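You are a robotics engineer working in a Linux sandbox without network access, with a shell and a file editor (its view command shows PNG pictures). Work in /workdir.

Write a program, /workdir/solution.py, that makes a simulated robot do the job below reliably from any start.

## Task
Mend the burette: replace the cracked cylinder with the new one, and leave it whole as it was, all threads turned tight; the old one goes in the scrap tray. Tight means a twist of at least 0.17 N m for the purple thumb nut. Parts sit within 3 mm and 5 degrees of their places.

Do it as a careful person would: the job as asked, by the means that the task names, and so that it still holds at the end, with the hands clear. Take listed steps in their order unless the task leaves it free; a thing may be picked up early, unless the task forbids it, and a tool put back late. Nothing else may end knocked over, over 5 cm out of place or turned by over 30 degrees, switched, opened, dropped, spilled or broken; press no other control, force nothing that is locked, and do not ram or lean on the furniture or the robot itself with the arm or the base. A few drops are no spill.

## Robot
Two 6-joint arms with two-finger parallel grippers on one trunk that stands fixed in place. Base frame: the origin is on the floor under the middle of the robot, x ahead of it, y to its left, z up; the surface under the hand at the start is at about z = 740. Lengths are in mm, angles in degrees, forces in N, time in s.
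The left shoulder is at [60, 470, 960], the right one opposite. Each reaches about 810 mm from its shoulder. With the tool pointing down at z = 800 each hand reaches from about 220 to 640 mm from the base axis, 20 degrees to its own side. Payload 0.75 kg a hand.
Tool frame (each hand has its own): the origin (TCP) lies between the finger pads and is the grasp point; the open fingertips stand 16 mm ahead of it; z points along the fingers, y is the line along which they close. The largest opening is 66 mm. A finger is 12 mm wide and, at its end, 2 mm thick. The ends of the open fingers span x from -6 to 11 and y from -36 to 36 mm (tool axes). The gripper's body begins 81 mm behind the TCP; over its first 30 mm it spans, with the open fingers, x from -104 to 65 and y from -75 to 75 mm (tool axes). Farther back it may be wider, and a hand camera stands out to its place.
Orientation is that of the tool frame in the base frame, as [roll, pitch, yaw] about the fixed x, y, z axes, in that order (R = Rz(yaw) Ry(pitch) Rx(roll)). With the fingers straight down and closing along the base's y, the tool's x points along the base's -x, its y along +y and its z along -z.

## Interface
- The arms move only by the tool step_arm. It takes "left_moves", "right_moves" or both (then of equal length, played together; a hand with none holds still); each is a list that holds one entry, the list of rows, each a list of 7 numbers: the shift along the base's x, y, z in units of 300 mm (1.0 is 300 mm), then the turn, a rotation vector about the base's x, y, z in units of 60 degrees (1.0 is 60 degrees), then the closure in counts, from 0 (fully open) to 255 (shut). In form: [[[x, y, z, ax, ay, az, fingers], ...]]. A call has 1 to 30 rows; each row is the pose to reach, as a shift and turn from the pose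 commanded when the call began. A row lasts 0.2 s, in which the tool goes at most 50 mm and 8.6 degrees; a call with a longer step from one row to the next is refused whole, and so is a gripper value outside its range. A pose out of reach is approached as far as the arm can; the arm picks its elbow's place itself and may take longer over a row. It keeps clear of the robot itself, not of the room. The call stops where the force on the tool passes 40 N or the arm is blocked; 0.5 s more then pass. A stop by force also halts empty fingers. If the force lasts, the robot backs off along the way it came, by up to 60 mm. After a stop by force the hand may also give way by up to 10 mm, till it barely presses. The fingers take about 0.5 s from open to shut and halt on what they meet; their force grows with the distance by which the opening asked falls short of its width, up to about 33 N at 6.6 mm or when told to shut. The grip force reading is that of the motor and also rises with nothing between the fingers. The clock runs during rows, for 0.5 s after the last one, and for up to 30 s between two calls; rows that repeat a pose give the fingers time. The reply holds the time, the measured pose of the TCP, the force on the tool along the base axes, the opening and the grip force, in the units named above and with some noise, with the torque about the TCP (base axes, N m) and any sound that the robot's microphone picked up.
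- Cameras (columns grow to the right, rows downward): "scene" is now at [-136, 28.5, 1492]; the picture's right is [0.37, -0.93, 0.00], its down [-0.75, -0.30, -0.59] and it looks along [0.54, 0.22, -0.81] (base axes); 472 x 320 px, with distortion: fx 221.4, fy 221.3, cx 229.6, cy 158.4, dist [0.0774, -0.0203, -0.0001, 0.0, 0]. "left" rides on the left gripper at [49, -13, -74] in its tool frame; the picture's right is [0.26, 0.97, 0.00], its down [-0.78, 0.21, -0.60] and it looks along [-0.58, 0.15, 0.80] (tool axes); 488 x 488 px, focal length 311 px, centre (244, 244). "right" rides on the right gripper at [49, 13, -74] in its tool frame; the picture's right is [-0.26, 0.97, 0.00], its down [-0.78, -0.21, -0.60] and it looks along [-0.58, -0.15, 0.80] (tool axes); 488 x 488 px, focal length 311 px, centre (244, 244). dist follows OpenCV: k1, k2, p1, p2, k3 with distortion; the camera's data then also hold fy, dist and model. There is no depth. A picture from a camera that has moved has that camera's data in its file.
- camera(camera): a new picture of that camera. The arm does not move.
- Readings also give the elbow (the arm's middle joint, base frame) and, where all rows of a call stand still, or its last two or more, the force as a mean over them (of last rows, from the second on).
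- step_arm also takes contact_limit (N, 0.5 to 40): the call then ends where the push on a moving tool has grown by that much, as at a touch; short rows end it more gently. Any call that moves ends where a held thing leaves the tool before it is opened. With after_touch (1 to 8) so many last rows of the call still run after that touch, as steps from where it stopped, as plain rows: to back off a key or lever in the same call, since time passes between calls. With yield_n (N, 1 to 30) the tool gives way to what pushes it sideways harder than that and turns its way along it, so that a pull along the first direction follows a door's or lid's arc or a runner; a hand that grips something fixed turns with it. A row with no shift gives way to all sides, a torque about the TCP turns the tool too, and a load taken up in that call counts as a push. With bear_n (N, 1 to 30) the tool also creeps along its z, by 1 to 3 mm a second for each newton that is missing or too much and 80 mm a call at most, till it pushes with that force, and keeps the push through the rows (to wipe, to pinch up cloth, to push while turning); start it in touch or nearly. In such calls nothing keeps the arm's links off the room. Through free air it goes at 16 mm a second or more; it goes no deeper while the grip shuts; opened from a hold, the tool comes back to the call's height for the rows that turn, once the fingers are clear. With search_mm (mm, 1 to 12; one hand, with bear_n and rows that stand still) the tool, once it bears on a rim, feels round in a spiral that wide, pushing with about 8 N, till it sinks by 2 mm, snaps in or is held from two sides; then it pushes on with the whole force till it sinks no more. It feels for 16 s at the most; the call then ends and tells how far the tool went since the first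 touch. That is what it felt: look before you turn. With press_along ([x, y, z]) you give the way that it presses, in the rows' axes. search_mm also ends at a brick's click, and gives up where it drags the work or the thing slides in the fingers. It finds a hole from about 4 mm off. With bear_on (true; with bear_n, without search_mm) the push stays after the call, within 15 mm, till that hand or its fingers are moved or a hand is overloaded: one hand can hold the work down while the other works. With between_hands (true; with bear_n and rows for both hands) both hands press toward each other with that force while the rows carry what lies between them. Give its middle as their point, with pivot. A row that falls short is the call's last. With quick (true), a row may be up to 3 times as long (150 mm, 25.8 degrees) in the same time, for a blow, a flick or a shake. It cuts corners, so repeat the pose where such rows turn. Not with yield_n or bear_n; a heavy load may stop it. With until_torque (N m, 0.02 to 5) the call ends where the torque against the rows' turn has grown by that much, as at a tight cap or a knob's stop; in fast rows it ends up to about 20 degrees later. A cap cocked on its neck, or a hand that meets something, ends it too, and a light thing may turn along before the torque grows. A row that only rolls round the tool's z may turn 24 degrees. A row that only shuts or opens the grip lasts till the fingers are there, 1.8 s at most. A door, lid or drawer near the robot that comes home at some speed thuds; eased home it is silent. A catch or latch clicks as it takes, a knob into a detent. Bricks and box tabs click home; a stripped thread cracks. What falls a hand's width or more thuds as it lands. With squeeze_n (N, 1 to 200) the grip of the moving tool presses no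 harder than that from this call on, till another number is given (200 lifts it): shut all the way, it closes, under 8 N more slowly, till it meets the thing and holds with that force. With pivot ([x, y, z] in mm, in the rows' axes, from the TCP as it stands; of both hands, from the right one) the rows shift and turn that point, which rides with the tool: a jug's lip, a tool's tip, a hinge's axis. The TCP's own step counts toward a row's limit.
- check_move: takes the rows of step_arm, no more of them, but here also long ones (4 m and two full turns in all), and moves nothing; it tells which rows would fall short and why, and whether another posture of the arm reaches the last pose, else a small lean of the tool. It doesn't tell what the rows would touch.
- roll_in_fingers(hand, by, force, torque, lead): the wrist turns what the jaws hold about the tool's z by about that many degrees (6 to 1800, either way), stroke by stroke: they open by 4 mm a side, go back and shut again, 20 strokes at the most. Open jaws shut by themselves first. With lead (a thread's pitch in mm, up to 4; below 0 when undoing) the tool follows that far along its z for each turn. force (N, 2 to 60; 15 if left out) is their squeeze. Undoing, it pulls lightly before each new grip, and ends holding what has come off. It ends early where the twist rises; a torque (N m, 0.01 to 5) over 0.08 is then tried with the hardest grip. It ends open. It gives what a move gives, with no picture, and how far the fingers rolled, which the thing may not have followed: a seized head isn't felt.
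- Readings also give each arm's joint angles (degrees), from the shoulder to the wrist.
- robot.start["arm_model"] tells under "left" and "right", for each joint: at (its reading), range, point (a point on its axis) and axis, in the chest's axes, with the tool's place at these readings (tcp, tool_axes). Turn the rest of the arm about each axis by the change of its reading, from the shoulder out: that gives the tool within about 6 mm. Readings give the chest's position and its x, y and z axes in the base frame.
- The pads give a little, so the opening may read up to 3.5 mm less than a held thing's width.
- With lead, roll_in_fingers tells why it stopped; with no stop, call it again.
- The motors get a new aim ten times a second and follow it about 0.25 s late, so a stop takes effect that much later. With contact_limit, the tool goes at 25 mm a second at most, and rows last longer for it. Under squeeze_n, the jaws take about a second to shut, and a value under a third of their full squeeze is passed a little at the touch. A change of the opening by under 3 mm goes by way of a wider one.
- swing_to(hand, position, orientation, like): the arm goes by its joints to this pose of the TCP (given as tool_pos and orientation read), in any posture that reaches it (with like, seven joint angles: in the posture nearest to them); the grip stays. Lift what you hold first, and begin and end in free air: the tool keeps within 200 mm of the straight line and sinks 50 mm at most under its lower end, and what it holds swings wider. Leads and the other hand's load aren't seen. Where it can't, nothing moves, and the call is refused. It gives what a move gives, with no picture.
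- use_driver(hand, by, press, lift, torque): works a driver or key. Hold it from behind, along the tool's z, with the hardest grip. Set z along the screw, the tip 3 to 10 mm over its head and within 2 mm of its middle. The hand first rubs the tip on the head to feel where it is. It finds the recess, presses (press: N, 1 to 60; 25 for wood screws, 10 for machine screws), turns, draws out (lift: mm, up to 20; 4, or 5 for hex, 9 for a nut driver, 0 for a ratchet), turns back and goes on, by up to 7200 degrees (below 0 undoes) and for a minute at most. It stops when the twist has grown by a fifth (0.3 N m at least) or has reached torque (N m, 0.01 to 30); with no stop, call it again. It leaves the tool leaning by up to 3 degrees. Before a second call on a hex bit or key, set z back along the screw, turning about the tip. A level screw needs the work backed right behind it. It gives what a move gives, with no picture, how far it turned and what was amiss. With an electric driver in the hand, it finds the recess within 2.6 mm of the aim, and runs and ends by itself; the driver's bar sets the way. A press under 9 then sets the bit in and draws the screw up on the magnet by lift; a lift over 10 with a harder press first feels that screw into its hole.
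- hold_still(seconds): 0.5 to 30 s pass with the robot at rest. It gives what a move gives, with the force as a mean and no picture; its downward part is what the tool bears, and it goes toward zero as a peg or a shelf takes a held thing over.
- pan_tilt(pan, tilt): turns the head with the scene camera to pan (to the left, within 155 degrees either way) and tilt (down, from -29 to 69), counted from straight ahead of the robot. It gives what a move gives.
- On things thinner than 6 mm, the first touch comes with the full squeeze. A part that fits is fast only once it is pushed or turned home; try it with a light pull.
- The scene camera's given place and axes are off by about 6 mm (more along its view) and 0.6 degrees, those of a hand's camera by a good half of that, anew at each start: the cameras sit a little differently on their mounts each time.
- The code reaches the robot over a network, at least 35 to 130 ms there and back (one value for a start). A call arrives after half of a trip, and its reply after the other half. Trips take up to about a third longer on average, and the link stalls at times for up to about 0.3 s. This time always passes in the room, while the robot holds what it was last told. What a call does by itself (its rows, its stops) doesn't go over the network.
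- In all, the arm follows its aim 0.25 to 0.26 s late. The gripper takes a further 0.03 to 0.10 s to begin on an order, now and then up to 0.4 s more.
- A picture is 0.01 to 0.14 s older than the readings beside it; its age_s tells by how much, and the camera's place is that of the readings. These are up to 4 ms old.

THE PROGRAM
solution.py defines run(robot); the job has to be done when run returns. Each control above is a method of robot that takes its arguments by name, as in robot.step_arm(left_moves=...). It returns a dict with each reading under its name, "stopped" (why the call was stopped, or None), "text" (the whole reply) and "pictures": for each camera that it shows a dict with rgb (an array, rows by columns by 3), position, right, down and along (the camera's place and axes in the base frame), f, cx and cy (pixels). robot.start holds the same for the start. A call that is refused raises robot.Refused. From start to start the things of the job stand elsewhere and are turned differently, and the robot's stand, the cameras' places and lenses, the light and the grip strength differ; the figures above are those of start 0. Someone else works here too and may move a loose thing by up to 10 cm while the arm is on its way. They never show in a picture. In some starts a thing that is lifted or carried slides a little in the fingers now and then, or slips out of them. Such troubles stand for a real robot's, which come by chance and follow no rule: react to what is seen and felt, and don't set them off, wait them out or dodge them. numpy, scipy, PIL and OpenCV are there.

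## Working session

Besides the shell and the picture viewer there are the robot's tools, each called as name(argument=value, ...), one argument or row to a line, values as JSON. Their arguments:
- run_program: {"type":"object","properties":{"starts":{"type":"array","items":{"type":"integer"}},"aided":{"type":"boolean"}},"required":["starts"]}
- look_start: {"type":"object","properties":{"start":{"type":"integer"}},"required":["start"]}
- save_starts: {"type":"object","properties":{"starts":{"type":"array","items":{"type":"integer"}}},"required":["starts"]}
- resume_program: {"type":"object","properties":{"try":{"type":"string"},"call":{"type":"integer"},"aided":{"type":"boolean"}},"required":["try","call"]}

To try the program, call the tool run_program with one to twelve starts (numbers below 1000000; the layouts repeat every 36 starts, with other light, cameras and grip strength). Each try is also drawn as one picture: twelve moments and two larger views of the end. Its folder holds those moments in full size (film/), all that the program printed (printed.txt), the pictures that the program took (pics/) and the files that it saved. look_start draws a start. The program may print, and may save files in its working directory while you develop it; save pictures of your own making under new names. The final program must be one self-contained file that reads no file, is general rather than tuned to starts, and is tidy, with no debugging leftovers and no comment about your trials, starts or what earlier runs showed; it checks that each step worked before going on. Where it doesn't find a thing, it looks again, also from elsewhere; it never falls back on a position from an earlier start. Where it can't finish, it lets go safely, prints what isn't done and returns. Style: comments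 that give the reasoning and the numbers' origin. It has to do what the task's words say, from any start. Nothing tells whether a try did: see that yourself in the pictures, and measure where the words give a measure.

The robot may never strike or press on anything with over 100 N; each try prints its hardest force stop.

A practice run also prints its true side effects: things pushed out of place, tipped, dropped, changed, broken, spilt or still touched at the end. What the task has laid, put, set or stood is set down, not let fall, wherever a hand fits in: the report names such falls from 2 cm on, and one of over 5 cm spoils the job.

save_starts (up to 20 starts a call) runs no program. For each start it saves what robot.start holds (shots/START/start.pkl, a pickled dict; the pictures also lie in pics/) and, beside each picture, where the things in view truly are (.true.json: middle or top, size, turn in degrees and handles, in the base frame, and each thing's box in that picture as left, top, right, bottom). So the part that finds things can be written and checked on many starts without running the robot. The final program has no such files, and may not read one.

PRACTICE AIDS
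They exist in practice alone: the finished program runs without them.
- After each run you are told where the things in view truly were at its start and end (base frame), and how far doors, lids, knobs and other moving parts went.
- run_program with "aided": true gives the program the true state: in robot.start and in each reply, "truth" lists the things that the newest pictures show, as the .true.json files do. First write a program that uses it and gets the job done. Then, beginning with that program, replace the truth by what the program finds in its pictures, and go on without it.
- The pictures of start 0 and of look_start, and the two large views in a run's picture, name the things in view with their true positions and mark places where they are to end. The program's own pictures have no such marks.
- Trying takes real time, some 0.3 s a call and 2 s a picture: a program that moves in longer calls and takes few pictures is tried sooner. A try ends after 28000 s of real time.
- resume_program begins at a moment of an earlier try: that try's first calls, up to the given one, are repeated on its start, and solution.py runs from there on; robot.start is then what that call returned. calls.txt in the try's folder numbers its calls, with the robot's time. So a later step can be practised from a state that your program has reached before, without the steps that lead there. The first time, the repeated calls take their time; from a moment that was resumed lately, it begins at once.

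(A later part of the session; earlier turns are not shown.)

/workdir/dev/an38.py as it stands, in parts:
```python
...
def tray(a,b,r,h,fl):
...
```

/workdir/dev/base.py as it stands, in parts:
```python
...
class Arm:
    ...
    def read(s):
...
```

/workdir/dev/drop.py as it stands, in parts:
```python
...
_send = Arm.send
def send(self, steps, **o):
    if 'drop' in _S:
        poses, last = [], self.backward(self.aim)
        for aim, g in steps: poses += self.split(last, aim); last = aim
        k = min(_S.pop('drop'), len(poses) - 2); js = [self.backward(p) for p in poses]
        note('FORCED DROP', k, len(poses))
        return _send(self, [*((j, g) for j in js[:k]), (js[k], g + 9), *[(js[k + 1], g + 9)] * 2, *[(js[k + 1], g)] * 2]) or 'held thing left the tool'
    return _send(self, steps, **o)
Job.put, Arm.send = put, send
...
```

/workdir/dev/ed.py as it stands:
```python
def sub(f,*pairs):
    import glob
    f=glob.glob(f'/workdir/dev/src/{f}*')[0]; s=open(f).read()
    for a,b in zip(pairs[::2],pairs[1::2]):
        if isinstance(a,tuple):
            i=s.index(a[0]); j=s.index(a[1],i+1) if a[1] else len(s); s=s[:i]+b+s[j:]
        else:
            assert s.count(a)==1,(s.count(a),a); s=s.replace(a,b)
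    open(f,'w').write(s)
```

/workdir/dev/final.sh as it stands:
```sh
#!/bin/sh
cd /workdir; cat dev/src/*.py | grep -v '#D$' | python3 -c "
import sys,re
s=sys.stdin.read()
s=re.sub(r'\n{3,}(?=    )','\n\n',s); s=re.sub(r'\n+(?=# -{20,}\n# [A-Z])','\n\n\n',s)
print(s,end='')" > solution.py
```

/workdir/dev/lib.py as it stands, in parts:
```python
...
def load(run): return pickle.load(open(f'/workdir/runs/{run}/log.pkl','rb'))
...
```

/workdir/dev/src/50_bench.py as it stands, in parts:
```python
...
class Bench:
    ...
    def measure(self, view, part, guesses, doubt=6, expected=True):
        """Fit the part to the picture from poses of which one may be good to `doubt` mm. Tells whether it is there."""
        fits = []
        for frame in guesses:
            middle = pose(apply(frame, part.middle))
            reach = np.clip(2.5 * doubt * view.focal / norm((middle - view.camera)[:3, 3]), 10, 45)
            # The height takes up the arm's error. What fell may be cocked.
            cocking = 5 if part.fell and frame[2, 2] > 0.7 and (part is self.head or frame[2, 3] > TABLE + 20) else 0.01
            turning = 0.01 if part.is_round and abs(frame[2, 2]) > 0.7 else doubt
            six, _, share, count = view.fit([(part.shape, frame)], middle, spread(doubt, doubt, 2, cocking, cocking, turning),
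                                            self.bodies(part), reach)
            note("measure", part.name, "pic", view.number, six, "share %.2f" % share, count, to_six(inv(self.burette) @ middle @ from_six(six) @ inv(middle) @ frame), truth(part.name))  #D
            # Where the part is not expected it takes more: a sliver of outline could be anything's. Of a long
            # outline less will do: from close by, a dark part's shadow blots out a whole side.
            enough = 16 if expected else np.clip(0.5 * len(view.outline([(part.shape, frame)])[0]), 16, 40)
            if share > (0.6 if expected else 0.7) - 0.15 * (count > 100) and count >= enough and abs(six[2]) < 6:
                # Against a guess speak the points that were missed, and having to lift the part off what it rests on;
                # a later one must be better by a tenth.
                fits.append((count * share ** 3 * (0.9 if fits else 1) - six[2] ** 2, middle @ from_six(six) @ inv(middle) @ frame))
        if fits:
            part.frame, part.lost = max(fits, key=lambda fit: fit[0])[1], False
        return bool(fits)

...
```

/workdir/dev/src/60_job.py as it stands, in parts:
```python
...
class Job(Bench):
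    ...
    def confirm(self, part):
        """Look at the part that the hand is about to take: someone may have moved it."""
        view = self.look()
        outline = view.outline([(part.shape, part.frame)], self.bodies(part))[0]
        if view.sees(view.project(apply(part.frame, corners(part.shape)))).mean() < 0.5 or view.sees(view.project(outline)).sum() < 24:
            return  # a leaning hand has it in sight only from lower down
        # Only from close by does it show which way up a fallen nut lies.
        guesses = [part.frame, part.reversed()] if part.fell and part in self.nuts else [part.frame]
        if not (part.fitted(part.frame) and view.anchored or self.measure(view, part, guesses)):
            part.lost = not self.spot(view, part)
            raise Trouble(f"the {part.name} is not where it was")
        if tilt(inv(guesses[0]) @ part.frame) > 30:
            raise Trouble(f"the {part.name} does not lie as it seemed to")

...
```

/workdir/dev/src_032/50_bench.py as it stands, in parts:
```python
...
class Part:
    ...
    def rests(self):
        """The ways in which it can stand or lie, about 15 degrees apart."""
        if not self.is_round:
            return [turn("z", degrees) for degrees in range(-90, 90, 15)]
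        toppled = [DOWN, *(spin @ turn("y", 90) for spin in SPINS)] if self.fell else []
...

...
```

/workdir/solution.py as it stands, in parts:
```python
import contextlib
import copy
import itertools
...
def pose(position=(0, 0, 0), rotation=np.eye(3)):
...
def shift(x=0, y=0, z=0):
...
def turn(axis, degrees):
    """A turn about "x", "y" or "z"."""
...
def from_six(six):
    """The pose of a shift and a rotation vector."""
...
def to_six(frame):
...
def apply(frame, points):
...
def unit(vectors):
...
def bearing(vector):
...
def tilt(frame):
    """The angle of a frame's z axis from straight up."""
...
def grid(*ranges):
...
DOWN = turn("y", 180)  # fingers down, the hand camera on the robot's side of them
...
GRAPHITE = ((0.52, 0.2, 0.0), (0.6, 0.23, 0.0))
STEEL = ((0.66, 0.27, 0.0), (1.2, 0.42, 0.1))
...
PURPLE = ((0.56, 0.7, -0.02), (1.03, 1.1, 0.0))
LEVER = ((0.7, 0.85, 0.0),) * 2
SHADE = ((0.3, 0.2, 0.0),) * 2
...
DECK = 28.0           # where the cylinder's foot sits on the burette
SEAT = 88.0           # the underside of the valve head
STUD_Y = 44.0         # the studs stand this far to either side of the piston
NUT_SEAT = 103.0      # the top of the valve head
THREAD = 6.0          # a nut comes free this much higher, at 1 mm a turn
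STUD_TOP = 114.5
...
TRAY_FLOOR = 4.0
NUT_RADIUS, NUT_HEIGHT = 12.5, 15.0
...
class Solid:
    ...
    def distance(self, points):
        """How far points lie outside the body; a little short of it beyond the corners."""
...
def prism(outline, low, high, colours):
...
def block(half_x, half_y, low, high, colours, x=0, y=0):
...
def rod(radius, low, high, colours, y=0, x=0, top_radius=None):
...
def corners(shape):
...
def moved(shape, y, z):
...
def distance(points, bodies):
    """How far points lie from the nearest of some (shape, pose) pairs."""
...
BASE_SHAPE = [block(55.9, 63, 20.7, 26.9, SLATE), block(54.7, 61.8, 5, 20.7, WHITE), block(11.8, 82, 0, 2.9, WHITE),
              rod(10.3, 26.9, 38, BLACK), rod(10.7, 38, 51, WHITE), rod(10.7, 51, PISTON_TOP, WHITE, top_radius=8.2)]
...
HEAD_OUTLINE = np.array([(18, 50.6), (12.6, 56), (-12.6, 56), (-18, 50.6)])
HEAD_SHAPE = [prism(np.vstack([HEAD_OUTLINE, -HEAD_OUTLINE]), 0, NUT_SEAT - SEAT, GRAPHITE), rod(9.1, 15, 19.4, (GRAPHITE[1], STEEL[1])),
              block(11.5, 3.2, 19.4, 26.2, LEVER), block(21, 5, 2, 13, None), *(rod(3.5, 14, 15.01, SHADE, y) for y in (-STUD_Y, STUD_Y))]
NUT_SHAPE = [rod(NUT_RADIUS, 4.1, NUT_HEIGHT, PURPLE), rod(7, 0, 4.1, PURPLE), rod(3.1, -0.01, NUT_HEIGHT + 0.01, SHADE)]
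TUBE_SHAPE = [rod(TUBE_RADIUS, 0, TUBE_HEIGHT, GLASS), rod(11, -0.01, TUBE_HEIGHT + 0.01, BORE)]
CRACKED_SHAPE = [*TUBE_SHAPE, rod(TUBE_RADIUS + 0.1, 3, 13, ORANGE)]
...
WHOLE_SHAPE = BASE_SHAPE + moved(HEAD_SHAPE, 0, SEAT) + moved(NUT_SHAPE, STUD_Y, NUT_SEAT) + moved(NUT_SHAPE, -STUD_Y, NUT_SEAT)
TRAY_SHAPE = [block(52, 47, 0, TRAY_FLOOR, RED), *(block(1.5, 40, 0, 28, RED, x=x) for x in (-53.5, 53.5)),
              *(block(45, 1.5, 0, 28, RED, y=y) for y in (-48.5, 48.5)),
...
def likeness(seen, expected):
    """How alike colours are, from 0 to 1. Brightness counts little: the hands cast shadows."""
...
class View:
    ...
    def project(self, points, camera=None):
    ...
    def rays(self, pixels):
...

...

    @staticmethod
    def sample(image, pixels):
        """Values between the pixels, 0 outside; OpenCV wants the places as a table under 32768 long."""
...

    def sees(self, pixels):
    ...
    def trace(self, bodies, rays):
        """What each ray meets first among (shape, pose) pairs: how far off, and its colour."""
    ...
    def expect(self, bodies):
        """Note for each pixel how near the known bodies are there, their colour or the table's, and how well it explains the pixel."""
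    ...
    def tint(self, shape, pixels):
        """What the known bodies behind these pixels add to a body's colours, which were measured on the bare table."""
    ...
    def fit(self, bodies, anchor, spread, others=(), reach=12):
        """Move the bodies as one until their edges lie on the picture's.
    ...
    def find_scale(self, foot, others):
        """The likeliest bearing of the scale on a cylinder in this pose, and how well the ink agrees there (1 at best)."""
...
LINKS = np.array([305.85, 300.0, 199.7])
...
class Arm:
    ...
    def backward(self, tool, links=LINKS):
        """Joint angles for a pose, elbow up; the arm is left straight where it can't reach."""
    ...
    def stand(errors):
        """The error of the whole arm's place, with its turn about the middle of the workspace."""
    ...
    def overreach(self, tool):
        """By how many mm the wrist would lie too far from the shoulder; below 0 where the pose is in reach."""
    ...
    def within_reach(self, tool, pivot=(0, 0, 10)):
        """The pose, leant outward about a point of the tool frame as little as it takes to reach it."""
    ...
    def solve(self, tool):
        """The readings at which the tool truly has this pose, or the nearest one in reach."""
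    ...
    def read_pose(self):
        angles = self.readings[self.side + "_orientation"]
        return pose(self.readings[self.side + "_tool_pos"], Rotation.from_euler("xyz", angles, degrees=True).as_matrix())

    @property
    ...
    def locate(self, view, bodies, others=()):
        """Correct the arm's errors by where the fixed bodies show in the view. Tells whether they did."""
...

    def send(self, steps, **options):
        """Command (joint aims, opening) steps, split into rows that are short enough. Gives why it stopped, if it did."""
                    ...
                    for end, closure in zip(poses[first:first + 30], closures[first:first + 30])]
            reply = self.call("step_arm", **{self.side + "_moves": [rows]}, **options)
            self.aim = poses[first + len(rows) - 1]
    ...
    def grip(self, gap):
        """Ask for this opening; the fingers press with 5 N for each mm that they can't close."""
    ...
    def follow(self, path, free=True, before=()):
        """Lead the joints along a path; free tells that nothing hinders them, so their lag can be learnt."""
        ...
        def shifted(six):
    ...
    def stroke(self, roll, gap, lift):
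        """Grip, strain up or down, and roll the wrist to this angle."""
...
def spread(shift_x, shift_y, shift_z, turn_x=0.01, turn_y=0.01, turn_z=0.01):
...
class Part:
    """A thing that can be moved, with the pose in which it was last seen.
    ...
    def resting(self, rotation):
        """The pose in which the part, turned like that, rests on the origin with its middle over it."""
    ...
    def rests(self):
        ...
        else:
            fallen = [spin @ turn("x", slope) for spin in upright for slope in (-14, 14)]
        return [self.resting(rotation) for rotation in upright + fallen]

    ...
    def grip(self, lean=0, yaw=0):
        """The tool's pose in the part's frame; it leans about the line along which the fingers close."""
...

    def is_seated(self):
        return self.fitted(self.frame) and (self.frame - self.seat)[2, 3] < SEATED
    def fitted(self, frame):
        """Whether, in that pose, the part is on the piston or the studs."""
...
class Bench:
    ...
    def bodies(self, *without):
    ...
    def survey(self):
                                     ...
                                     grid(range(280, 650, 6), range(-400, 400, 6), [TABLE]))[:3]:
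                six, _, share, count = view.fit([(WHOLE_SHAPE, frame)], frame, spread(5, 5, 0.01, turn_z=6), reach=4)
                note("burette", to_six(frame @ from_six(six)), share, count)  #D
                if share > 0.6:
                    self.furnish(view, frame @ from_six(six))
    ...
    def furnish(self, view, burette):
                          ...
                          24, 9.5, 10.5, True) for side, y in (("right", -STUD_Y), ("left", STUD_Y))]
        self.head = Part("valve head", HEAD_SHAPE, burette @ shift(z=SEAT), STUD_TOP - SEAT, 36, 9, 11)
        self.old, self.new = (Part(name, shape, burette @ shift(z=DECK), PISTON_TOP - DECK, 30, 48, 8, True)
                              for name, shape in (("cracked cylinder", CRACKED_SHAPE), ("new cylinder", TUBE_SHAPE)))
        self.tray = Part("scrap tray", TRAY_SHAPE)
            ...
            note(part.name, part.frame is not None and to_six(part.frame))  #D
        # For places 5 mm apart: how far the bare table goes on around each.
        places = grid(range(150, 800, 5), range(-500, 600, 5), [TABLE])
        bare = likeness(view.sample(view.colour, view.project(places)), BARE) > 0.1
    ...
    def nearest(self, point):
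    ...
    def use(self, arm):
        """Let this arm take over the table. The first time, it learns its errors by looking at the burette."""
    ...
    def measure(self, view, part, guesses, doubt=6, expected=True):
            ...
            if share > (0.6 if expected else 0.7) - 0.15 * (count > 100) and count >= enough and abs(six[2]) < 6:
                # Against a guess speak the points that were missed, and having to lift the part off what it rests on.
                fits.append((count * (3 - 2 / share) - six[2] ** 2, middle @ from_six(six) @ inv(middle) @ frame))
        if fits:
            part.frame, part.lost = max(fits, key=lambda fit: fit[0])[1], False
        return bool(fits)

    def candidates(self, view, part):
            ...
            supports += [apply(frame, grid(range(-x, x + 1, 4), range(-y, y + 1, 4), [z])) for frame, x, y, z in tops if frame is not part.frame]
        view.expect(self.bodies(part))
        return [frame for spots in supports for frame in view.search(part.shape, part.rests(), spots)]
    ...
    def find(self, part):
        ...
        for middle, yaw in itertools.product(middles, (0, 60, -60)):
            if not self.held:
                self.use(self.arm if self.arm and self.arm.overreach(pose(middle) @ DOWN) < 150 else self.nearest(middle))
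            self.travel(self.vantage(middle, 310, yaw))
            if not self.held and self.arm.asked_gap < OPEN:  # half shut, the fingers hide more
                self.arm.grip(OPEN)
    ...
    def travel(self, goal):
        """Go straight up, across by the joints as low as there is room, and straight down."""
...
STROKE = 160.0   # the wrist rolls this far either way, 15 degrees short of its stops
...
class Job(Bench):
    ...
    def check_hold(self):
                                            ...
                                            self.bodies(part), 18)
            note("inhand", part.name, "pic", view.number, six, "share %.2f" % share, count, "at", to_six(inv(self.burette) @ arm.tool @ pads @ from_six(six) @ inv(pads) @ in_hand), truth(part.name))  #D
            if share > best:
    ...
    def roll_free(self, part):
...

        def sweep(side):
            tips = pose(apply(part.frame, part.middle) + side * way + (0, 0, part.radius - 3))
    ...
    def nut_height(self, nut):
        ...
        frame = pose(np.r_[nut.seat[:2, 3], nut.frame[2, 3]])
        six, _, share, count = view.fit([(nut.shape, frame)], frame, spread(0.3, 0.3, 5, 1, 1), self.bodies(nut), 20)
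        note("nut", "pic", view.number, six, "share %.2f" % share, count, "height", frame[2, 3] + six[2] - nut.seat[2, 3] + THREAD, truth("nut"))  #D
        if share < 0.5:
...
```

```bash
cd /workdir; cat > /tmp/e.py <<'E'
exec(open('/workdir/dev/ed.py').read())
sub('10', '''import contextlib
import copy''','''"""Mend the burette: swap its cracked glass cylinder for the new one.

Both thumb nuts are undone and set aside with the valve head, the cracked cylinder is stood in the
scrap tray, the new one is slid over the piston with its scale to the front, and head and nuts go
back on, the nuts turned till the wrist feels them tight.

The parts have under a millimetre of play, while the arms' readings are off by several. So all is
done by sight: models of the parts are fitted to the edges in the hand cameras' pictures, and the
burette's base, which is screwed to the table, serves as the mark by which each arm learns its
errors. Every part is looked at before it is taken, in the fingers, and after it is set down; one
that has been moved or has slipped is searched for and taken again.
"""

import contextlib
import copy''')
E
python3 /tmp/e.py; dev/final.sh; cat > dev/lint.py <<'E'
import ast,re,builtins,collections
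s=open('/workdir/solution.py').read(); t=ast.parse(s)
print(len(s.splitlines()),'lines; >120:',sum(len(l)>120 for l in s.splitlines()),'>130:',sum(len(l)>130 for l in s.splitlines()))
print(re.findall(r'.*(?:\bnote\(|_S\b|truth|\.state\(|\.number|keep_view|#D|\.drawn|\.rgb|\.located).*',s))
words=collections.Counter(re.findall(r'\w+',s))
for n in ast.walk(t):
    if isinstance(n,(ast.FunctionDef,ast.ClassDef)) and words[n.name]<2 and n.name!='run': print('unused def',n.name)
    if isinstance(n,ast.FunctionDef):
        st={x.id for x in ast.walk(n) if isinstance(x,ast.Name) and isinstance(x.ctx,ast.Store)}|{a.arg for a in n.args.args}; ld={x.id for x in ast.walk(n) if isinstance(x,ast.Name) and isinstance(x.ctx,ast.Load)}
        if st-ld-{'_'}: print('unused in',n.name,st-ld-{'_'})
st={x.id for x in ast.walk(t) if isinstance(x,ast.Name) and isinstance(x.ctx,ast.Store)}|{a.arg for a in ast.walk(t) if isinstance(a,ast.arg)}|{n.name for n in ast.walk(t) if isinstance(n,(ast.FunctionDef,ast.ClassDef,ast.ExceptHandler))}|{a.asname or a.name for a in ast.walk(t) if isinstance(a,ast.alias)}
ld={x.id for x in ast.walk(t) if isinstance(x,ast.Name) and isinstance(x.ctx,ast.Load)}
print('undefined',ld-st-set(dir(builtins)),'unused const',{x for x in st-ld if x and x.isupper()})
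at=collections.Counter((x.attr,isinstance(x.ctx,ast.Store)) for x in ast.walk(t) if isinstance(x,ast.Attribute))
print('attr never read',[a for a,st_ in at if st_ and not at[a,False]])
defs={n.name for n in ast.walk(t) if isinstance(n,ast.FunctionDef)}
print('defs never used',[d for d in defs if d not in ld and not at[d,False]])
print('self attr undefined',{x.attr for x in ast.walk(t) if isinstance(x,ast.Attribute) and isinstance(x.value,ast.Name) and x.value.id in('self','arm','part','view','nut','tube') and x.attr not in defs and not at[x.attr,True]})
E
python3 dev/lint.py; awk 'length>120 {print NR": "length": "$0}' solution.py | wc -c
```

```text
1656 lines; >120: 52 >130: 22
[]
unused in moved {'points'}
unused def on_level
unused in survey {'count'}
unused in check_hold {'count'}
unused in nut_height {'count'}
undefined set() unused const set()
attr never read []
defs never used ['__init__', 'on_level']
self attr undefined set()
7341
```

```bash
cd /workdir; cat dev/src/*.py | grep -v '#D$' | awk 'length>120 {print}'
```

```text
HEAD_SHAPE = [prism(np.vstack([HEAD_OUTLINE, -HEAD_OUTLINE]), 0, NUT_SEAT - SEAT, GRAPHITE), rod(9.1, 15, 19.4, (GRAPHITE[1], STEEL[1])),
              block(11.5, 3.2, 19.4, 26.2, LEVER), block(21, 5, 2, 13, None), *(rod(3.5, 14, 15.01, SHADE, y) for y in (-STUD_Y, STUD_Y))]
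NUT_SHAPE = [rod(NUT_RADIUS, 4.1, NUT_HEIGHT, PURPLE), rod(7, 0, 4.1, PURPLE), rod(3.1, -0.01, NUT_HEIGHT + 0.01, SHADE)]
SCALE = [*((-20 if tick % 2 else -31, -6, 13.7 + 6.6 * tick, 1) for tick in range(7)), (0, 10, 26.9, 4), (0, 22, 40.1, 4), (0, 22, 53.3, 4)]
WHOLE_SHAPE = BASE_SHAPE + moved(HEAD_SHAPE, 0, SEAT) + moved(NUT_SHAPE, STUD_Y, NUT_SEAT) + moved(NUT_SHAPE, -STUD_Y, NUT_SEAT)
                colour[hits[first]] = np.array(solid.colours)[(normals[first] @ frame[2, :3] > 0.75) * 1] if solid.colours else np.nan
        """Note for each pixel how near the known bodies are there, their colour or the table's, and how well it explains the pixel."""
        depth, colour = self.trace(bodies, self.rays(grid(np.arange(1.5, rows, 4), np.arange(1.5, columns, 4))[:, ::-1]))
        around = cv2.dilate(inside.reshape(len(ranges[0]), -1).astype(np.uint8), np.ones((5, 5))).ravel() > np.isfinite(depth)
        """The likeliest few poses of a body that lies in one of the rests (poses over the origin) on one of the spots."""
            alike = likeness(self.sample(self.colour, pixels)[:, None], colours + self.tint(shape, pixels)[:, None]).max(1)
        keep = (self.trace(everything, points - origin)[0] > 0.997) & (norm(step, axis=1) > np.maximum(0.12, 3.5 * change))
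        """The likeliest bearing of the scale on a cylinder in this pose, and how well the ink agrees there (1 at best)."""
        seen = ((unit(rays[:, :2]) * (outward @ foot[:2, :3].T)).sum(1) < -0.3) & self.sees(pixels) & (self.trace(others, rays)[0] > 1)
        true = joints = self.backward(inv(self.stand(self.errors)) @ self.within_reach(tool), LINKS + self.errors[14:17])
        return pose(self.readings[self.side + "_tool_pos"], Rotation.from_euler("xyz", angles, degrees=True).as_matrix())
        """Command (joint aims, opening) steps, split into rows that are short enough. Gives why it stopped, if it did."""
            rows = [[*((end[:3, 3] - self.aim[:3, 3]) / 300).tolist(), *(to_six(end @ inv(self.aim))[3:] / 60).tolist(), closure]
        self.doubt[:6, :6] += np.diag(np.array([0.1, 0.1, 0.1, 0.02, 0.02, 0.02]) ** 2) * (0.5 + travel[:5].max() + travel[5] / 100)
        slopes = np.column_stack([self.backward(shifted(0.01 * axis)) - self.backward(self.aim) for axis in np.eye(6)]) / 0.01
        chance = slopes * np.repeat([0.35 ** 2, 0.13 ** 2], 3) @ slopes.T + np.diag((0.06 + self.slack * (1 - abs(ways))) ** 2)
        self.follow([np.r_[self.solve(goal)[:5], roll]], before=[(rest, self.asked_gap), (rest, gap), (np.r_[rest[:5], roll], gap)])
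        """The ways in which it can stand or lie, about 15 degrees apart. The head slopes by 14 with one end on the deck or the tray."""
        """The grips with this lean on the part in this pose, each with how far it is off the usual spot: a fall may leave no room there."""
            return [(off, shift(z=-off) @ self.grip(lean)) for off in (np.arange(0, self.waist, 18) if tilt(frame) > 45 else [0])]
        return [(abs(off), shift(y=off) @ self.grip(lean, yaw)) for off in ((0, -18, 18, -36, 36) if self.fell else [0]) for yaw in (-90, 90)]
        self.nuts = [Part(f"{side} thumb nut", NUT_SHAPE, burette @ shift(0, y, NUT_SEAT + THREAD), STUD_TOP - NUT_SEAT - THREAD,
        self.margins = 5 * cv2.distanceTransform(cv2.medianBlur(bare.reshape(130, -1).astype(np.uint8), 3), cv2.DIST_L2, 5)
        for away, yaw in ((290, 0), (220, 60), (220, -60), (260, 20), (240, -40), (240, 45), (300, -15), (200, 30), (200, -30)):
        """A pose with the point that far from the camera, in the open part of the picture: beyond the fingertips, or beside their load."""
        helps = self.arm not in self.ready and self.head is not self.held and not self.head.lost and self.head.is_seated()
            six, _, share, count = view.fit([(part.shape, frame)], middle, spread(doubt, doubt, 2, cocking, cocking, turning),
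                fits.append((count * share ** 3 * (0.9 if fits else 1) - six[2] ** 2, middle @ from_six(six) @ inv(middle) @ frame))
            tops = (self.tray.frame, 40, 36, TRAY_FLOOR), (self.burette, 54, 62, DECK - 1), (self.head.frame, 16, 56, NUT_SEAT - SEAT)
            supports += [apply(frame, grid(range(-x, x + 1, 4), range(-y, y + 1, 4), [z])) for frame, x, y, z in tops if frame is not part.frame]
                self.use(self.arm if self.arm and self.arm.overreach(pose(middle) @ DOWN) < 150 else self.nearest(middle))
        """The best way to take the part from one pose to another in one grip: cost, arm, grip, and pose at the source."""
        costs = norm(offsets, axis=1) + np.maximum(offsets[:, 0], 0) + 3 * np.maximum(far - 550, 0) + np.maximum(60 - room, 0) ** 2 / 5
        """The target, if the held part can be put there with the grip that it is in; else a free place, upright if it may be."""
            six, _, share, count = view.fit([(part.shape, arm.tool @ in_hand)], arm.tool @ pads, spread(2, 0.4, 2, 0.6, 4, 0.6),
        if view.sees(view.project(apply(part.frame, corners(part.shape)))).mean() < 0.5 or view.sees(view.project(outline)).sum() < 24:
        """Roll a lying part by about its radius toward more room: the shut fingertips sweep across, 3 mm under its top."""
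        middle, across = apply(part.frame, part.middle), unit(np.cross(part.frame[:3, 2], (0, 0, 1))) * (part.radius + 2)
        way = max((across, -across), key=lambda way: min(distance(middle + way, self.bodies(part)), 45) - norm(middle + way - arm.shoulder) / 20)
        hand = min((turn("z", bearing(side)) @ DOWN for side in (way, -way)), key=lambda hand: abs(arm.solve(pose(middle) @ hand)[5]))
        """Lift the held part off the piston or the studs. If it is seen to stay there, it has slid: it is put back for a new grip."""
        """Slide the held part down the piston or the studs. There is under 1 mm of play, so retries aim that far aside."""
            if other is not self.held and not other.fitted(other.frame) and norm((other.frame - place)[:2, 3]) < 160 + other.radius:
        """One move toward having the part on its "seat", in the "tray", or "aside". Tells whether it was there already."""
        (facing, upright), (_, inverted) = (view.find_scale(pose(tube.frame[:3, 3]) @ tube.resting(way), self.bodies(tube))
        start = min((level @ turn("z", yaw - angle / 2) @ DOWN for yaw in (-90, 90)), key=lambda tool: abs(arm.solve(tool)[5] - arm.mirror * angle / 2))
                arm.stroke(STROKE * arm.mirror, nut.width - 3, -2 * (height > THREAD - 2))  # a push helps the thread catch
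```

```bash
cd /workdir; cp -r dev/src dev/src_039; cat > /tmp/e.py <<'E'
exec(open('/workdir/dev/ed.py').read())
sub('20', ('HEAD_SHAPE = [','TUBE_SHAPE = ['),'''HEAD_SHAPE = [prism(np.vstack([HEAD_OUTLINE, -HEAD_OUTLINE]), 0, NUT_SEAT - SEAT, GRAPHITE),
              rod(9.1, 15, 19.4, (GRAPHITE[1], STEEL[1])), block(11.5, 3.2, 19.4, 26.2, LEVER),
              block(21, 5, 2, 13, None), *(rod(3.5, 14, 15.01, SHADE, y) for y in (-STUD_Y, STUD_Y))]
NUT_SHAPE = [rod(NUT_RADIUS, 4.1, NUT_HEIGHT, PURPLE), rod(7, 0, 4.1, PURPLE),
             rod(3.1, -0.01, NUT_HEIGHT + 0.01, SHADE)]
''',
('SCALE = [','TRAY_SHAPE'),'''SCALE = [*((-20 if tick % 2 else -31, -6, 13.7 + 6.6 * tick, 1) for tick in range(7)),
         (0, 10, 26.9, 4), (0, 22, 40.1, 4), (0, 22, 53.3, 4)]
WHOLE_SHAPE = [*BASE_SHAPE, *moved(HEAD_SHAPE, 0, SEAT), *moved(NUT_SHAPE, STUD_Y, NUT_SEAT),
               *moved(NUT_SHAPE, -STUD_Y, NUT_SEAT)]
''')
sub('30', ('    def on_level','    @staticmethod'),'',
'''                colour[hits[first]] = np.array(solid.colours)[(normals[first] @ frame[2, :3] > 0.75) * 1] if solid.colours else np.nan
''','''                faces_up = (normals[first] @ frame[2, :3] > 0.75).astype(int)
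                colour[hits[first]] = np.array(solid.colours)[faces_up] if solid.colours else np.nan
''',
'''"""Note for each pixel how near the known bodies are there, their colour or the table's, and how well it explains the pixel."""''',
'''"""Note for each pixel how near the known bodies are, their colour or the table's, and how well that agrees."""''',
'''        depth, colour = self.trace(bodies, self.rays(grid(np.arange(1.5, rows, 4), np.arange(1.5, columns, 4))[:, ::-1]))
        coarse = np.c_[np.minimum(depth, 9999), colour].reshape(len(np.arange(1.5, rows, 4)), -1, 4).astype(np.float32)
''','''        down, right = np.arange(1.5, rows, 4), np.arange(1.5, columns, 4)
        depth, colour = self.trace(bodies, self.rays(grid(down, right)[:, ::-1]))
        coarse = np.c_[np.minimum(depth, 9999), colour].reshape(len(down), -1, 4).astype(np.float32)
''',
'''        around = cv2.dilate(inside.reshape(len(ranges[0]), -1).astype(np.uint8), np.ones((5, 5))).ravel() > np.isfinite(depth)
''','''        grown = cv2.dilate(inside.reshape(len(ranges[0]), -1).astype(np.uint8), np.ones((5, 5))).ravel() > 0
        around = grown & np.isinf(depth)
''',
'"""The likeliest few poses of a body that lies in one of the rests (poses over the origin) on one of the spots."""',
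'"""The likeliest few poses of a body in one of the rests (poses over the origin) on one of the spots."""',
'''            alike = likeness(self.sample(self.colour, pixels)[:, None], colours + self.tint(shape, pixels)[:, None]).max(1)
''','''            tinted = colours + self.tint(shape, pixels)[:, None]
            alike = likeness(self.sample(self.colour, pixels)[:, None], tinted).max(1)
''',
'''        keep = (self.trace(everything, points - origin)[0] > 0.997) & (norm(step, axis=1) > np.maximum(0.12, 3.5 * change))
''','''        unhidden = self.trace(everything, points - origin)[0] > 0.997
        keep = unhidden & (norm(step, axis=1) > np.maximum(0.12, 3.5 * change))
''',
'"""The likeliest bearing of the scale on a cylinder in this pose, and how well the ink agrees there (1 at best)."""',
'"""The likeliest bearing of the scale on a cylinder in this pose, and how well the ink agrees (1 at best)."""',
'''        seen = ((unit(rays[:, :2]) * (outward @ foot[:2, :3].T)).sum(1) < -0.3) & self.sees(pixels) & (self.trace(others, rays)[0] > 1)
''','''        near_side = (unit(rays[:, :2]) * (outward @ foot[:2, :3].T)).sum(1) < -0.3
        seen = near_side & self.sees(pixels) & (self.trace(others, rays)[0] > 1)
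''')
sub('40', '''        true = joints = self.backward(inv(self.stand(self.errors)) @ self.within_reach(tool), LINKS + self.errors[14:17])
''','''        tool = inv(self.stand(self.errors)) @ self.within_reach(tool)
        true = joints = self.backward(tool, LINKS + self.errors[14:17])
''',
'''        angles = self.readings[self.side + "_orientation"]
        return pose(self.readings[self.side + "_tool_pos"], Rotation.from_euler("xyz", angles, degrees=True).as_matrix())
''','''        rotation = Rotation.from_euler("xyz", self.readings[self.side + "_orientation"], degrees=True)
        return pose(self.readings[self.side + "_tool_pos"], rotation.as_matrix())
''',
'"""Command (joint aims, opening) steps, split into rows that are short enough. Gives why it stopped, if it did."""',
'"""Command (joint aims, opening) steps, split into short enough rows. Gives why it stopped, if it did."""',
('''            rows = [[*((end''','''            reply = self.call'''),'''            rows = [self.row(*step) for step in zip(poses[first:first + 30], closures[first:first + 30])]
''',
'''    def send(self, steps, **options):''','''    def row(self, end, closure):
        """A row of step_arm: shift and turn from the pose last commanded, in units of 300 mm and 60 degrees."""
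        return [*((end - self.aim)[:3, 3] / 300).tolist(), *(to_six(end @ inv(self.aim))[3:] / 60).tolist(), closure]

    def send(self, steps):''',
''': [rows]}, **options)''',''': [rows]})''',
'''        self.doubt[:6, :6] += np.diag(np.array([0.1, 0.1, 0.1, 0.02, 0.02, 0.02]) ** 2) * (0.5 + travel[:5].max() + travel[5] / 100)
''','''        self.doubt[:6, :6] += np.diag(np.repeat([0.1, 0.02], 3) ** 2) * (0.5 + travel[:5].max() + travel[5] / 100)
''',
'''        slopes = np.column_stack([self.backward(shifted(0.01 * axis)) - self.backward(self.aim) for axis in np.eye(6)]) / 0.01
''','''        aim = self.backward(self.aim)
        slopes = np.column_stack([self.backward(shifted(0.01 * axis)) - aim for axis in np.eye(6)]) / 0.01
''',
'''        chance = slopes * np.repeat([0.35 ** 2, 0.13 ** 2], 3) @ slopes.T + np.diag((0.06 + self.slack * (1 - abs(ways))) ** 2)
''','''        chance = slopes * np.repeat([0.35, 0.13], 3) ** 2 @ slopes.T
        chance += np.diag((0.06 + self.slack * (1 - abs(ways))) ** 2)
''',
'''        self.follow([np.r_[self.solve(goal)[:5], roll]], before=[(rest, self.asked_gap), (rest, gap), (np.r_[rest[:5], roll], gap)])
''','''        self.follow([np.r_[self.solve(goal)[:5], roll]],
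                    before=[(rest, self.asked_gap), (rest, gap), (np.r_[rest[:5], roll], gap)])
''')
sub('50', '''        """The ways in which it can stand or lie, about 15 degrees apart. The head slopes by 14 with one end on the deck or the tray."""
''','''        """The ways in which it can stand or lie, about 15 degrees apart."""
''',
'''        else:
            fallen = [spin''','''        else:  # with one end on the deck or the tray's rim, the valve head slopes by 14 degrees
            fallen = [spin''',
('''        """The grips with this lean''','''    def is_seated'''),'''        """The grips with this lean, each with how far it is off the usual spot: a fall may leave no room there."""
        if self.is_round:
            offsets = np.arange(0, self.waist, 18) if tilt(frame) > 45 else [0]
            return [(off, shift(z=-off) @ self.grip(lean)) for off in offsets]
        offsets = (0, -18, 18, -36, 36) if self.fell else [0]
        return [(abs(off), shift(y=off) @ self.grip(lean, yaw)) for off in offsets for yaw in (-90, 90)]

''',
('''        self.nuts = [Part''','''        self.head = Part'''),'''        self.nuts = [Part(f"{side} thumb nut", NUT_SHAPE, burette @ shift(0, y, NUT_SEAT + THREAD),
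                          STUD_TOP - NUT_SEAT - THREAD, width=24, waist=9.5, depth=10.5, is_round=True)
                     for side, y in (("right", -STUD_Y), ("left", STUD_Y))]
''',
'STUD_TOP - SEAT, 36, 9, 11)','STUD_TOP - SEAT,\n                         width=36, waist=9, depth=11)',
'PISTON_TOP - DECK, 30, 48, 8, True)','PISTON_TOP - DECK,\n                                   width=30, waist=48, depth=8, is_round=True)',
'''        self.margins = 5 * cv2.distanceTransform(cv2.medianBlur(bare.reshape(130, -1).astype(np.uint8), 3), cv2.DIST_L2, 5)

    def margin(self, points):
''','''        bare = cv2.medianBlur(bare.reshape(130, -1).astype(np.uint8), 3)
        self.margins = 5 * cv2.distanceTransform(bare, cv2.DIST_L2, 5)

    def margin(self, points):
        """How far the bare table went on around these points when the job began."""
''',
'        # For places 5 mm apart: how far the bare table goes on around each.\n','        # A map of the table, 5 mm to the pixel.\n',
'(240, 45), (300, -15), (200, 30), (200, -30)):','(240, 45), (300, -15),\n                          (200, 30), (200, -30)):',
'"""A pose with the point that far from the camera, in the open part of the picture: beyond the fingertips, or beside their load."""',
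'"""A pose with the point that far from the camera, and in sight beyond the fingertips or beside their load."""',
'''        helps = self.arm not in self.ready and self.head is not self.held and not self.head.lost and self.head.is_seated()
        base, *others = self.bodies(self.head) if helps else self.bodies()
        view.anchored = self.arm.locate(view, [base, (HEAD_SHAPE, self.head.seat)] if helps else [base], others)
''','''        head = self.head
        helps = self.arm not in self.ready and head is not self.held and not head.lost and head.is_seated()
        base, *others = self.bodies(head) if helps else self.bodies()
        view.anchored = self.arm.locate(view, [base, (head.shape, head.seat)] if helps else [base], others)
''',
'''            six, _, share, count = view.fit([(part.shape, frame)], middle, spread(doubt, doubt, 2, cocking, cocking, turning),
                                            self.bodies(part), reach)
''','''            play = spread(doubt, doubt, 2, cocking, cocking, turning)
            six, _, share, count = view.fit([(part.shape, frame)], middle, play, self.bodies(part), reach)
''',
'''                # Against a guess speak the points that were missed, and having to lift the part off what it rests on;
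                # a later one must be better by a tenth.
                fits.append((count * share ** 3 * (0.9 if fits else 1) - six[2] ** 2, middle @ from_six(six) @ inv(middle) @ frame))
''','''                # Against a guess speak the points that were missed, and having to lift the part off what it
                # rests on; a later one must be better by a tenth.
                worth = count * share ** 3 * (0.9 if fits else 1) - six[2] ** 2
                fits.append((worth, middle @ from_six(six) @ inv(middle) @ frame))
''',
('''            tops = (self.tray''','''        view.expect(self.bodies(part))'''),'''            tops = [(self.tray.frame, 40, 36, TRAY_FLOOR), (self.burette, 54, 62, DECK - 1),
                    (self.head.frame, 16, 56, NUT_SEAT - SEAT)]
            supports += [apply(frame, grid(range(-x, x + 1, 4), range(-y, y + 1, 4), [z]))
                         for frame, x, y, z in tops if frame is not part.frame]
''',
'''            if not self.held:
                self.use(self.arm if self.arm and self.arm.overreach(pose(middle) @ DOWN) < 150 else self.nearest(middle))
''','''            if not self.held:
                near_enough = self.arm and self.arm.overreach(pose(middle) @ DOWN) < 150
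                self.use(self.arm if near_enough else self.nearest(middle))
''',
'''                six, _, share, count = view.fit([(WHOLE''','''                six, _, share, _ = view.fit([(WHOLE''',
''', share, count)  #D
                if share > 0.6:''',''', share, _)  #D
                if share > 0.6:''')
sub('60', '"""The best way to take the part from one pose to another in one grip: cost, arm, grip, and pose at the source."""',
'"""The best way to take the part from source to target in one grip: cost, arm, grip, pose at the source."""',
'''        costs = norm(offsets, axis=1) + np.maximum(offsets[:, 0], 0) + 3 * np.maximum(far - 550, 0) + np.maximum(60 - room, 0) ** 2 / 5
''','''        costs = norm(offsets, axis=1) + np.maximum(offsets[:, 0], 0)
        costs += 3 * np.maximum(far - 550, 0) + np.maximum(60 - room, 0) ** 2 / 5
''',
'"""The target, if the held part can be put there with the grip that it is in; else a free place, upright if it may be."""',
'"""The target, if the part can be put there as it is held; else a free place, upright if it may be."""',
'''            six, _, share, count = view.fit([(part.shape, arm.tool @ in_hand)], arm.tool @ pads, spread(2, 0.4, 2, 0.6, 4, 0.6),
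                                            self.bodies(part), 18)
''','''            six, _, share, _ = view.fit([(part.shape, arm.tool @ in_hand)], arm.tool @ pads,
                                        spread(2, 0.4, 2, 0.6, 4, 0.6), self.bodies(part), 18)
''','''% share, count, "at"''','''% share, _, "at"''',
'''six, _, share, count = view.fit([(nut''','''six, _, share, _ = view.fit([(nut''','''% share, count, "height"''','''% share, _, "height"''',
'''        outline = view.outline([(part.shape, part.frame)], self.bodies(part))[0]
        if view.sees(view.project(apply(part.frame, corners(part.shape)))).mean() < 0.5 or view.sees(view.project(outline)).sum() < 24:
''','''        in_sight = view.sees(view.project(apply(part.frame, corners(part.shape)))).mean()
        outline = view.outline([(part.shape, part.frame)], self.bodies(part))[0]
        if in_sight < 0.5 or view.sees(view.project(outline)).sum() < 24:
''',
('''        """Roll a lying part''','''        def sweep'''),'''        """Roll a lying part toward more room, else toward the arm: the shut fingertips sweep 3 mm under its top."""
        middle = apply(part.frame, part.middle)
        self.use(self.nearest(middle))
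        arm = self.arm
        ways = np.outer((1, -1), unit(np.cross(part.frame[:3, 2], (0, 0, 1)))) * (part.radius + 2)
        rooms = np.minimum(distance(middle + ways, self.bodies(part)), 45)
        way = ways[np.argmax(rooms - norm(middle + ways - arm.shoulder, axis=1) / 20)]
        hands = (turn("z", bearing(side)) @ DOWN for side in ways)
        hand = min(hands, key=lambda hand: abs(arm.solve(pose(middle) @ hand)[5]))

''',
'"""Lift the held part off the piston or the studs. If it is seen to stay there, it has slid: it is put back for a new grip."""',
'"""Lift the held part off the piston or the studs. If it is seen to stay on, it is put back for a new grip."""',
'"""Slide the held part down the piston or the studs. There is under 1 mm of play, so retries aim that far aside."""',
'"""Slide the held part down the piston or the studs. The play is under 1 mm: retries aim that far aside."""',
'''            if other is not self.held and not other.fitted(other.frame) and norm((other.frame - place)[:2, 3]) < 160 + other.radius:
''','''            is_loose = other is not self.held and not other.fitted(other.frame)
            if is_loose and norm((other.frame - place)[:2, 3]) < 160 + other.radius:
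''',
'"""One move toward having the part on its "seat", in the "tray", or "aside". Tells whether it was there already."""',
'"""One move toward having the part on its "seat", in the "tray" or "aside". Tells whether it was there."""',
'''        (facing, upright), (_, inverted) = (view.find_scale(pose(tube.frame[:3, 3]) @ tube.resting(way), self.bodies(tube))
                                            for way in (np.eye(4), DOWN))
''','''        foot = pose(tube.frame[:3, 3])
        facing, upright = view.find_scale(foot, self.bodies(tube))
        _, inverted = view.find_scale(foot @ tube.resting(DOWN), self.bodies(tube))
''',
'''        start = min((level @ turn("z", yaw - angle / 2) @ DOWN for yaw in (-90, 90)), key=lambda tool: abs(arm.solve(tool)[5] - arm.mirror * angle / 2))
''','''        starts = (level @ turn("z", yaw - angle / 2) @ DOWN for yaw in (-90, 90))
        start = min(starts, key=lambda tool: abs(arm.solve(tool)[5] - arm.mirror * angle / 2))
''',
'''                arm.stroke(STROKE * arm.mirror, nut.width - 3, -2 * (height > THREAD - 2))  # a push helps the thread catch
''','''                push = 2 if height > THREAD - 2 else 0  # it helps the thread catch
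                arm.stroke(STROKE * arm.mirror, nut.width - 3, -push)
''')
E
python3 /tmp/e.py; sed -i 's/def send(self, steps, \*\*o)/def send(self, steps)/; s/_send(self, steps, \*\*o)/_send(self, steps)/' dev/drop.py; dev/final.sh; python3 dev/lint.py; awk 'length>120' solution.py; python3 - <<'E'
import numpy as np
s=np.random.rand(6,6); print(np.allclose(s * np.repeat([0.35, 0.13], 3) ** 2 @ s.T, s * np.repeat([0.35**2, 0.13**2], 3) @ s.T))
E
```

```text
1691 lines; >120: 0 >130: 0
[]
unused in moved {'points'}
undefined set() unused const set()
attr never read []
defs never used ['__init__']
self attr undefined set()
True
```

```bash
cd /workdir; wc -l solution.py; python3 dev/lint.py; python3 -c "import ast;ast.parse(open('solution.py').read())"; ls; ls runs 2>/dev/null | tail -5
```

```text
1691 solution.py
1691 lines; >120: 0 >130: 0
[]
unused in moved {'points'}
undefined set() unused const set()
attr never read []
defs never used ['__init__']
self attr undefined set()
dev
pics
runs
shots
solution.py
start0
039_start3
039_start30
039_start4
039_start6
039_start9
```

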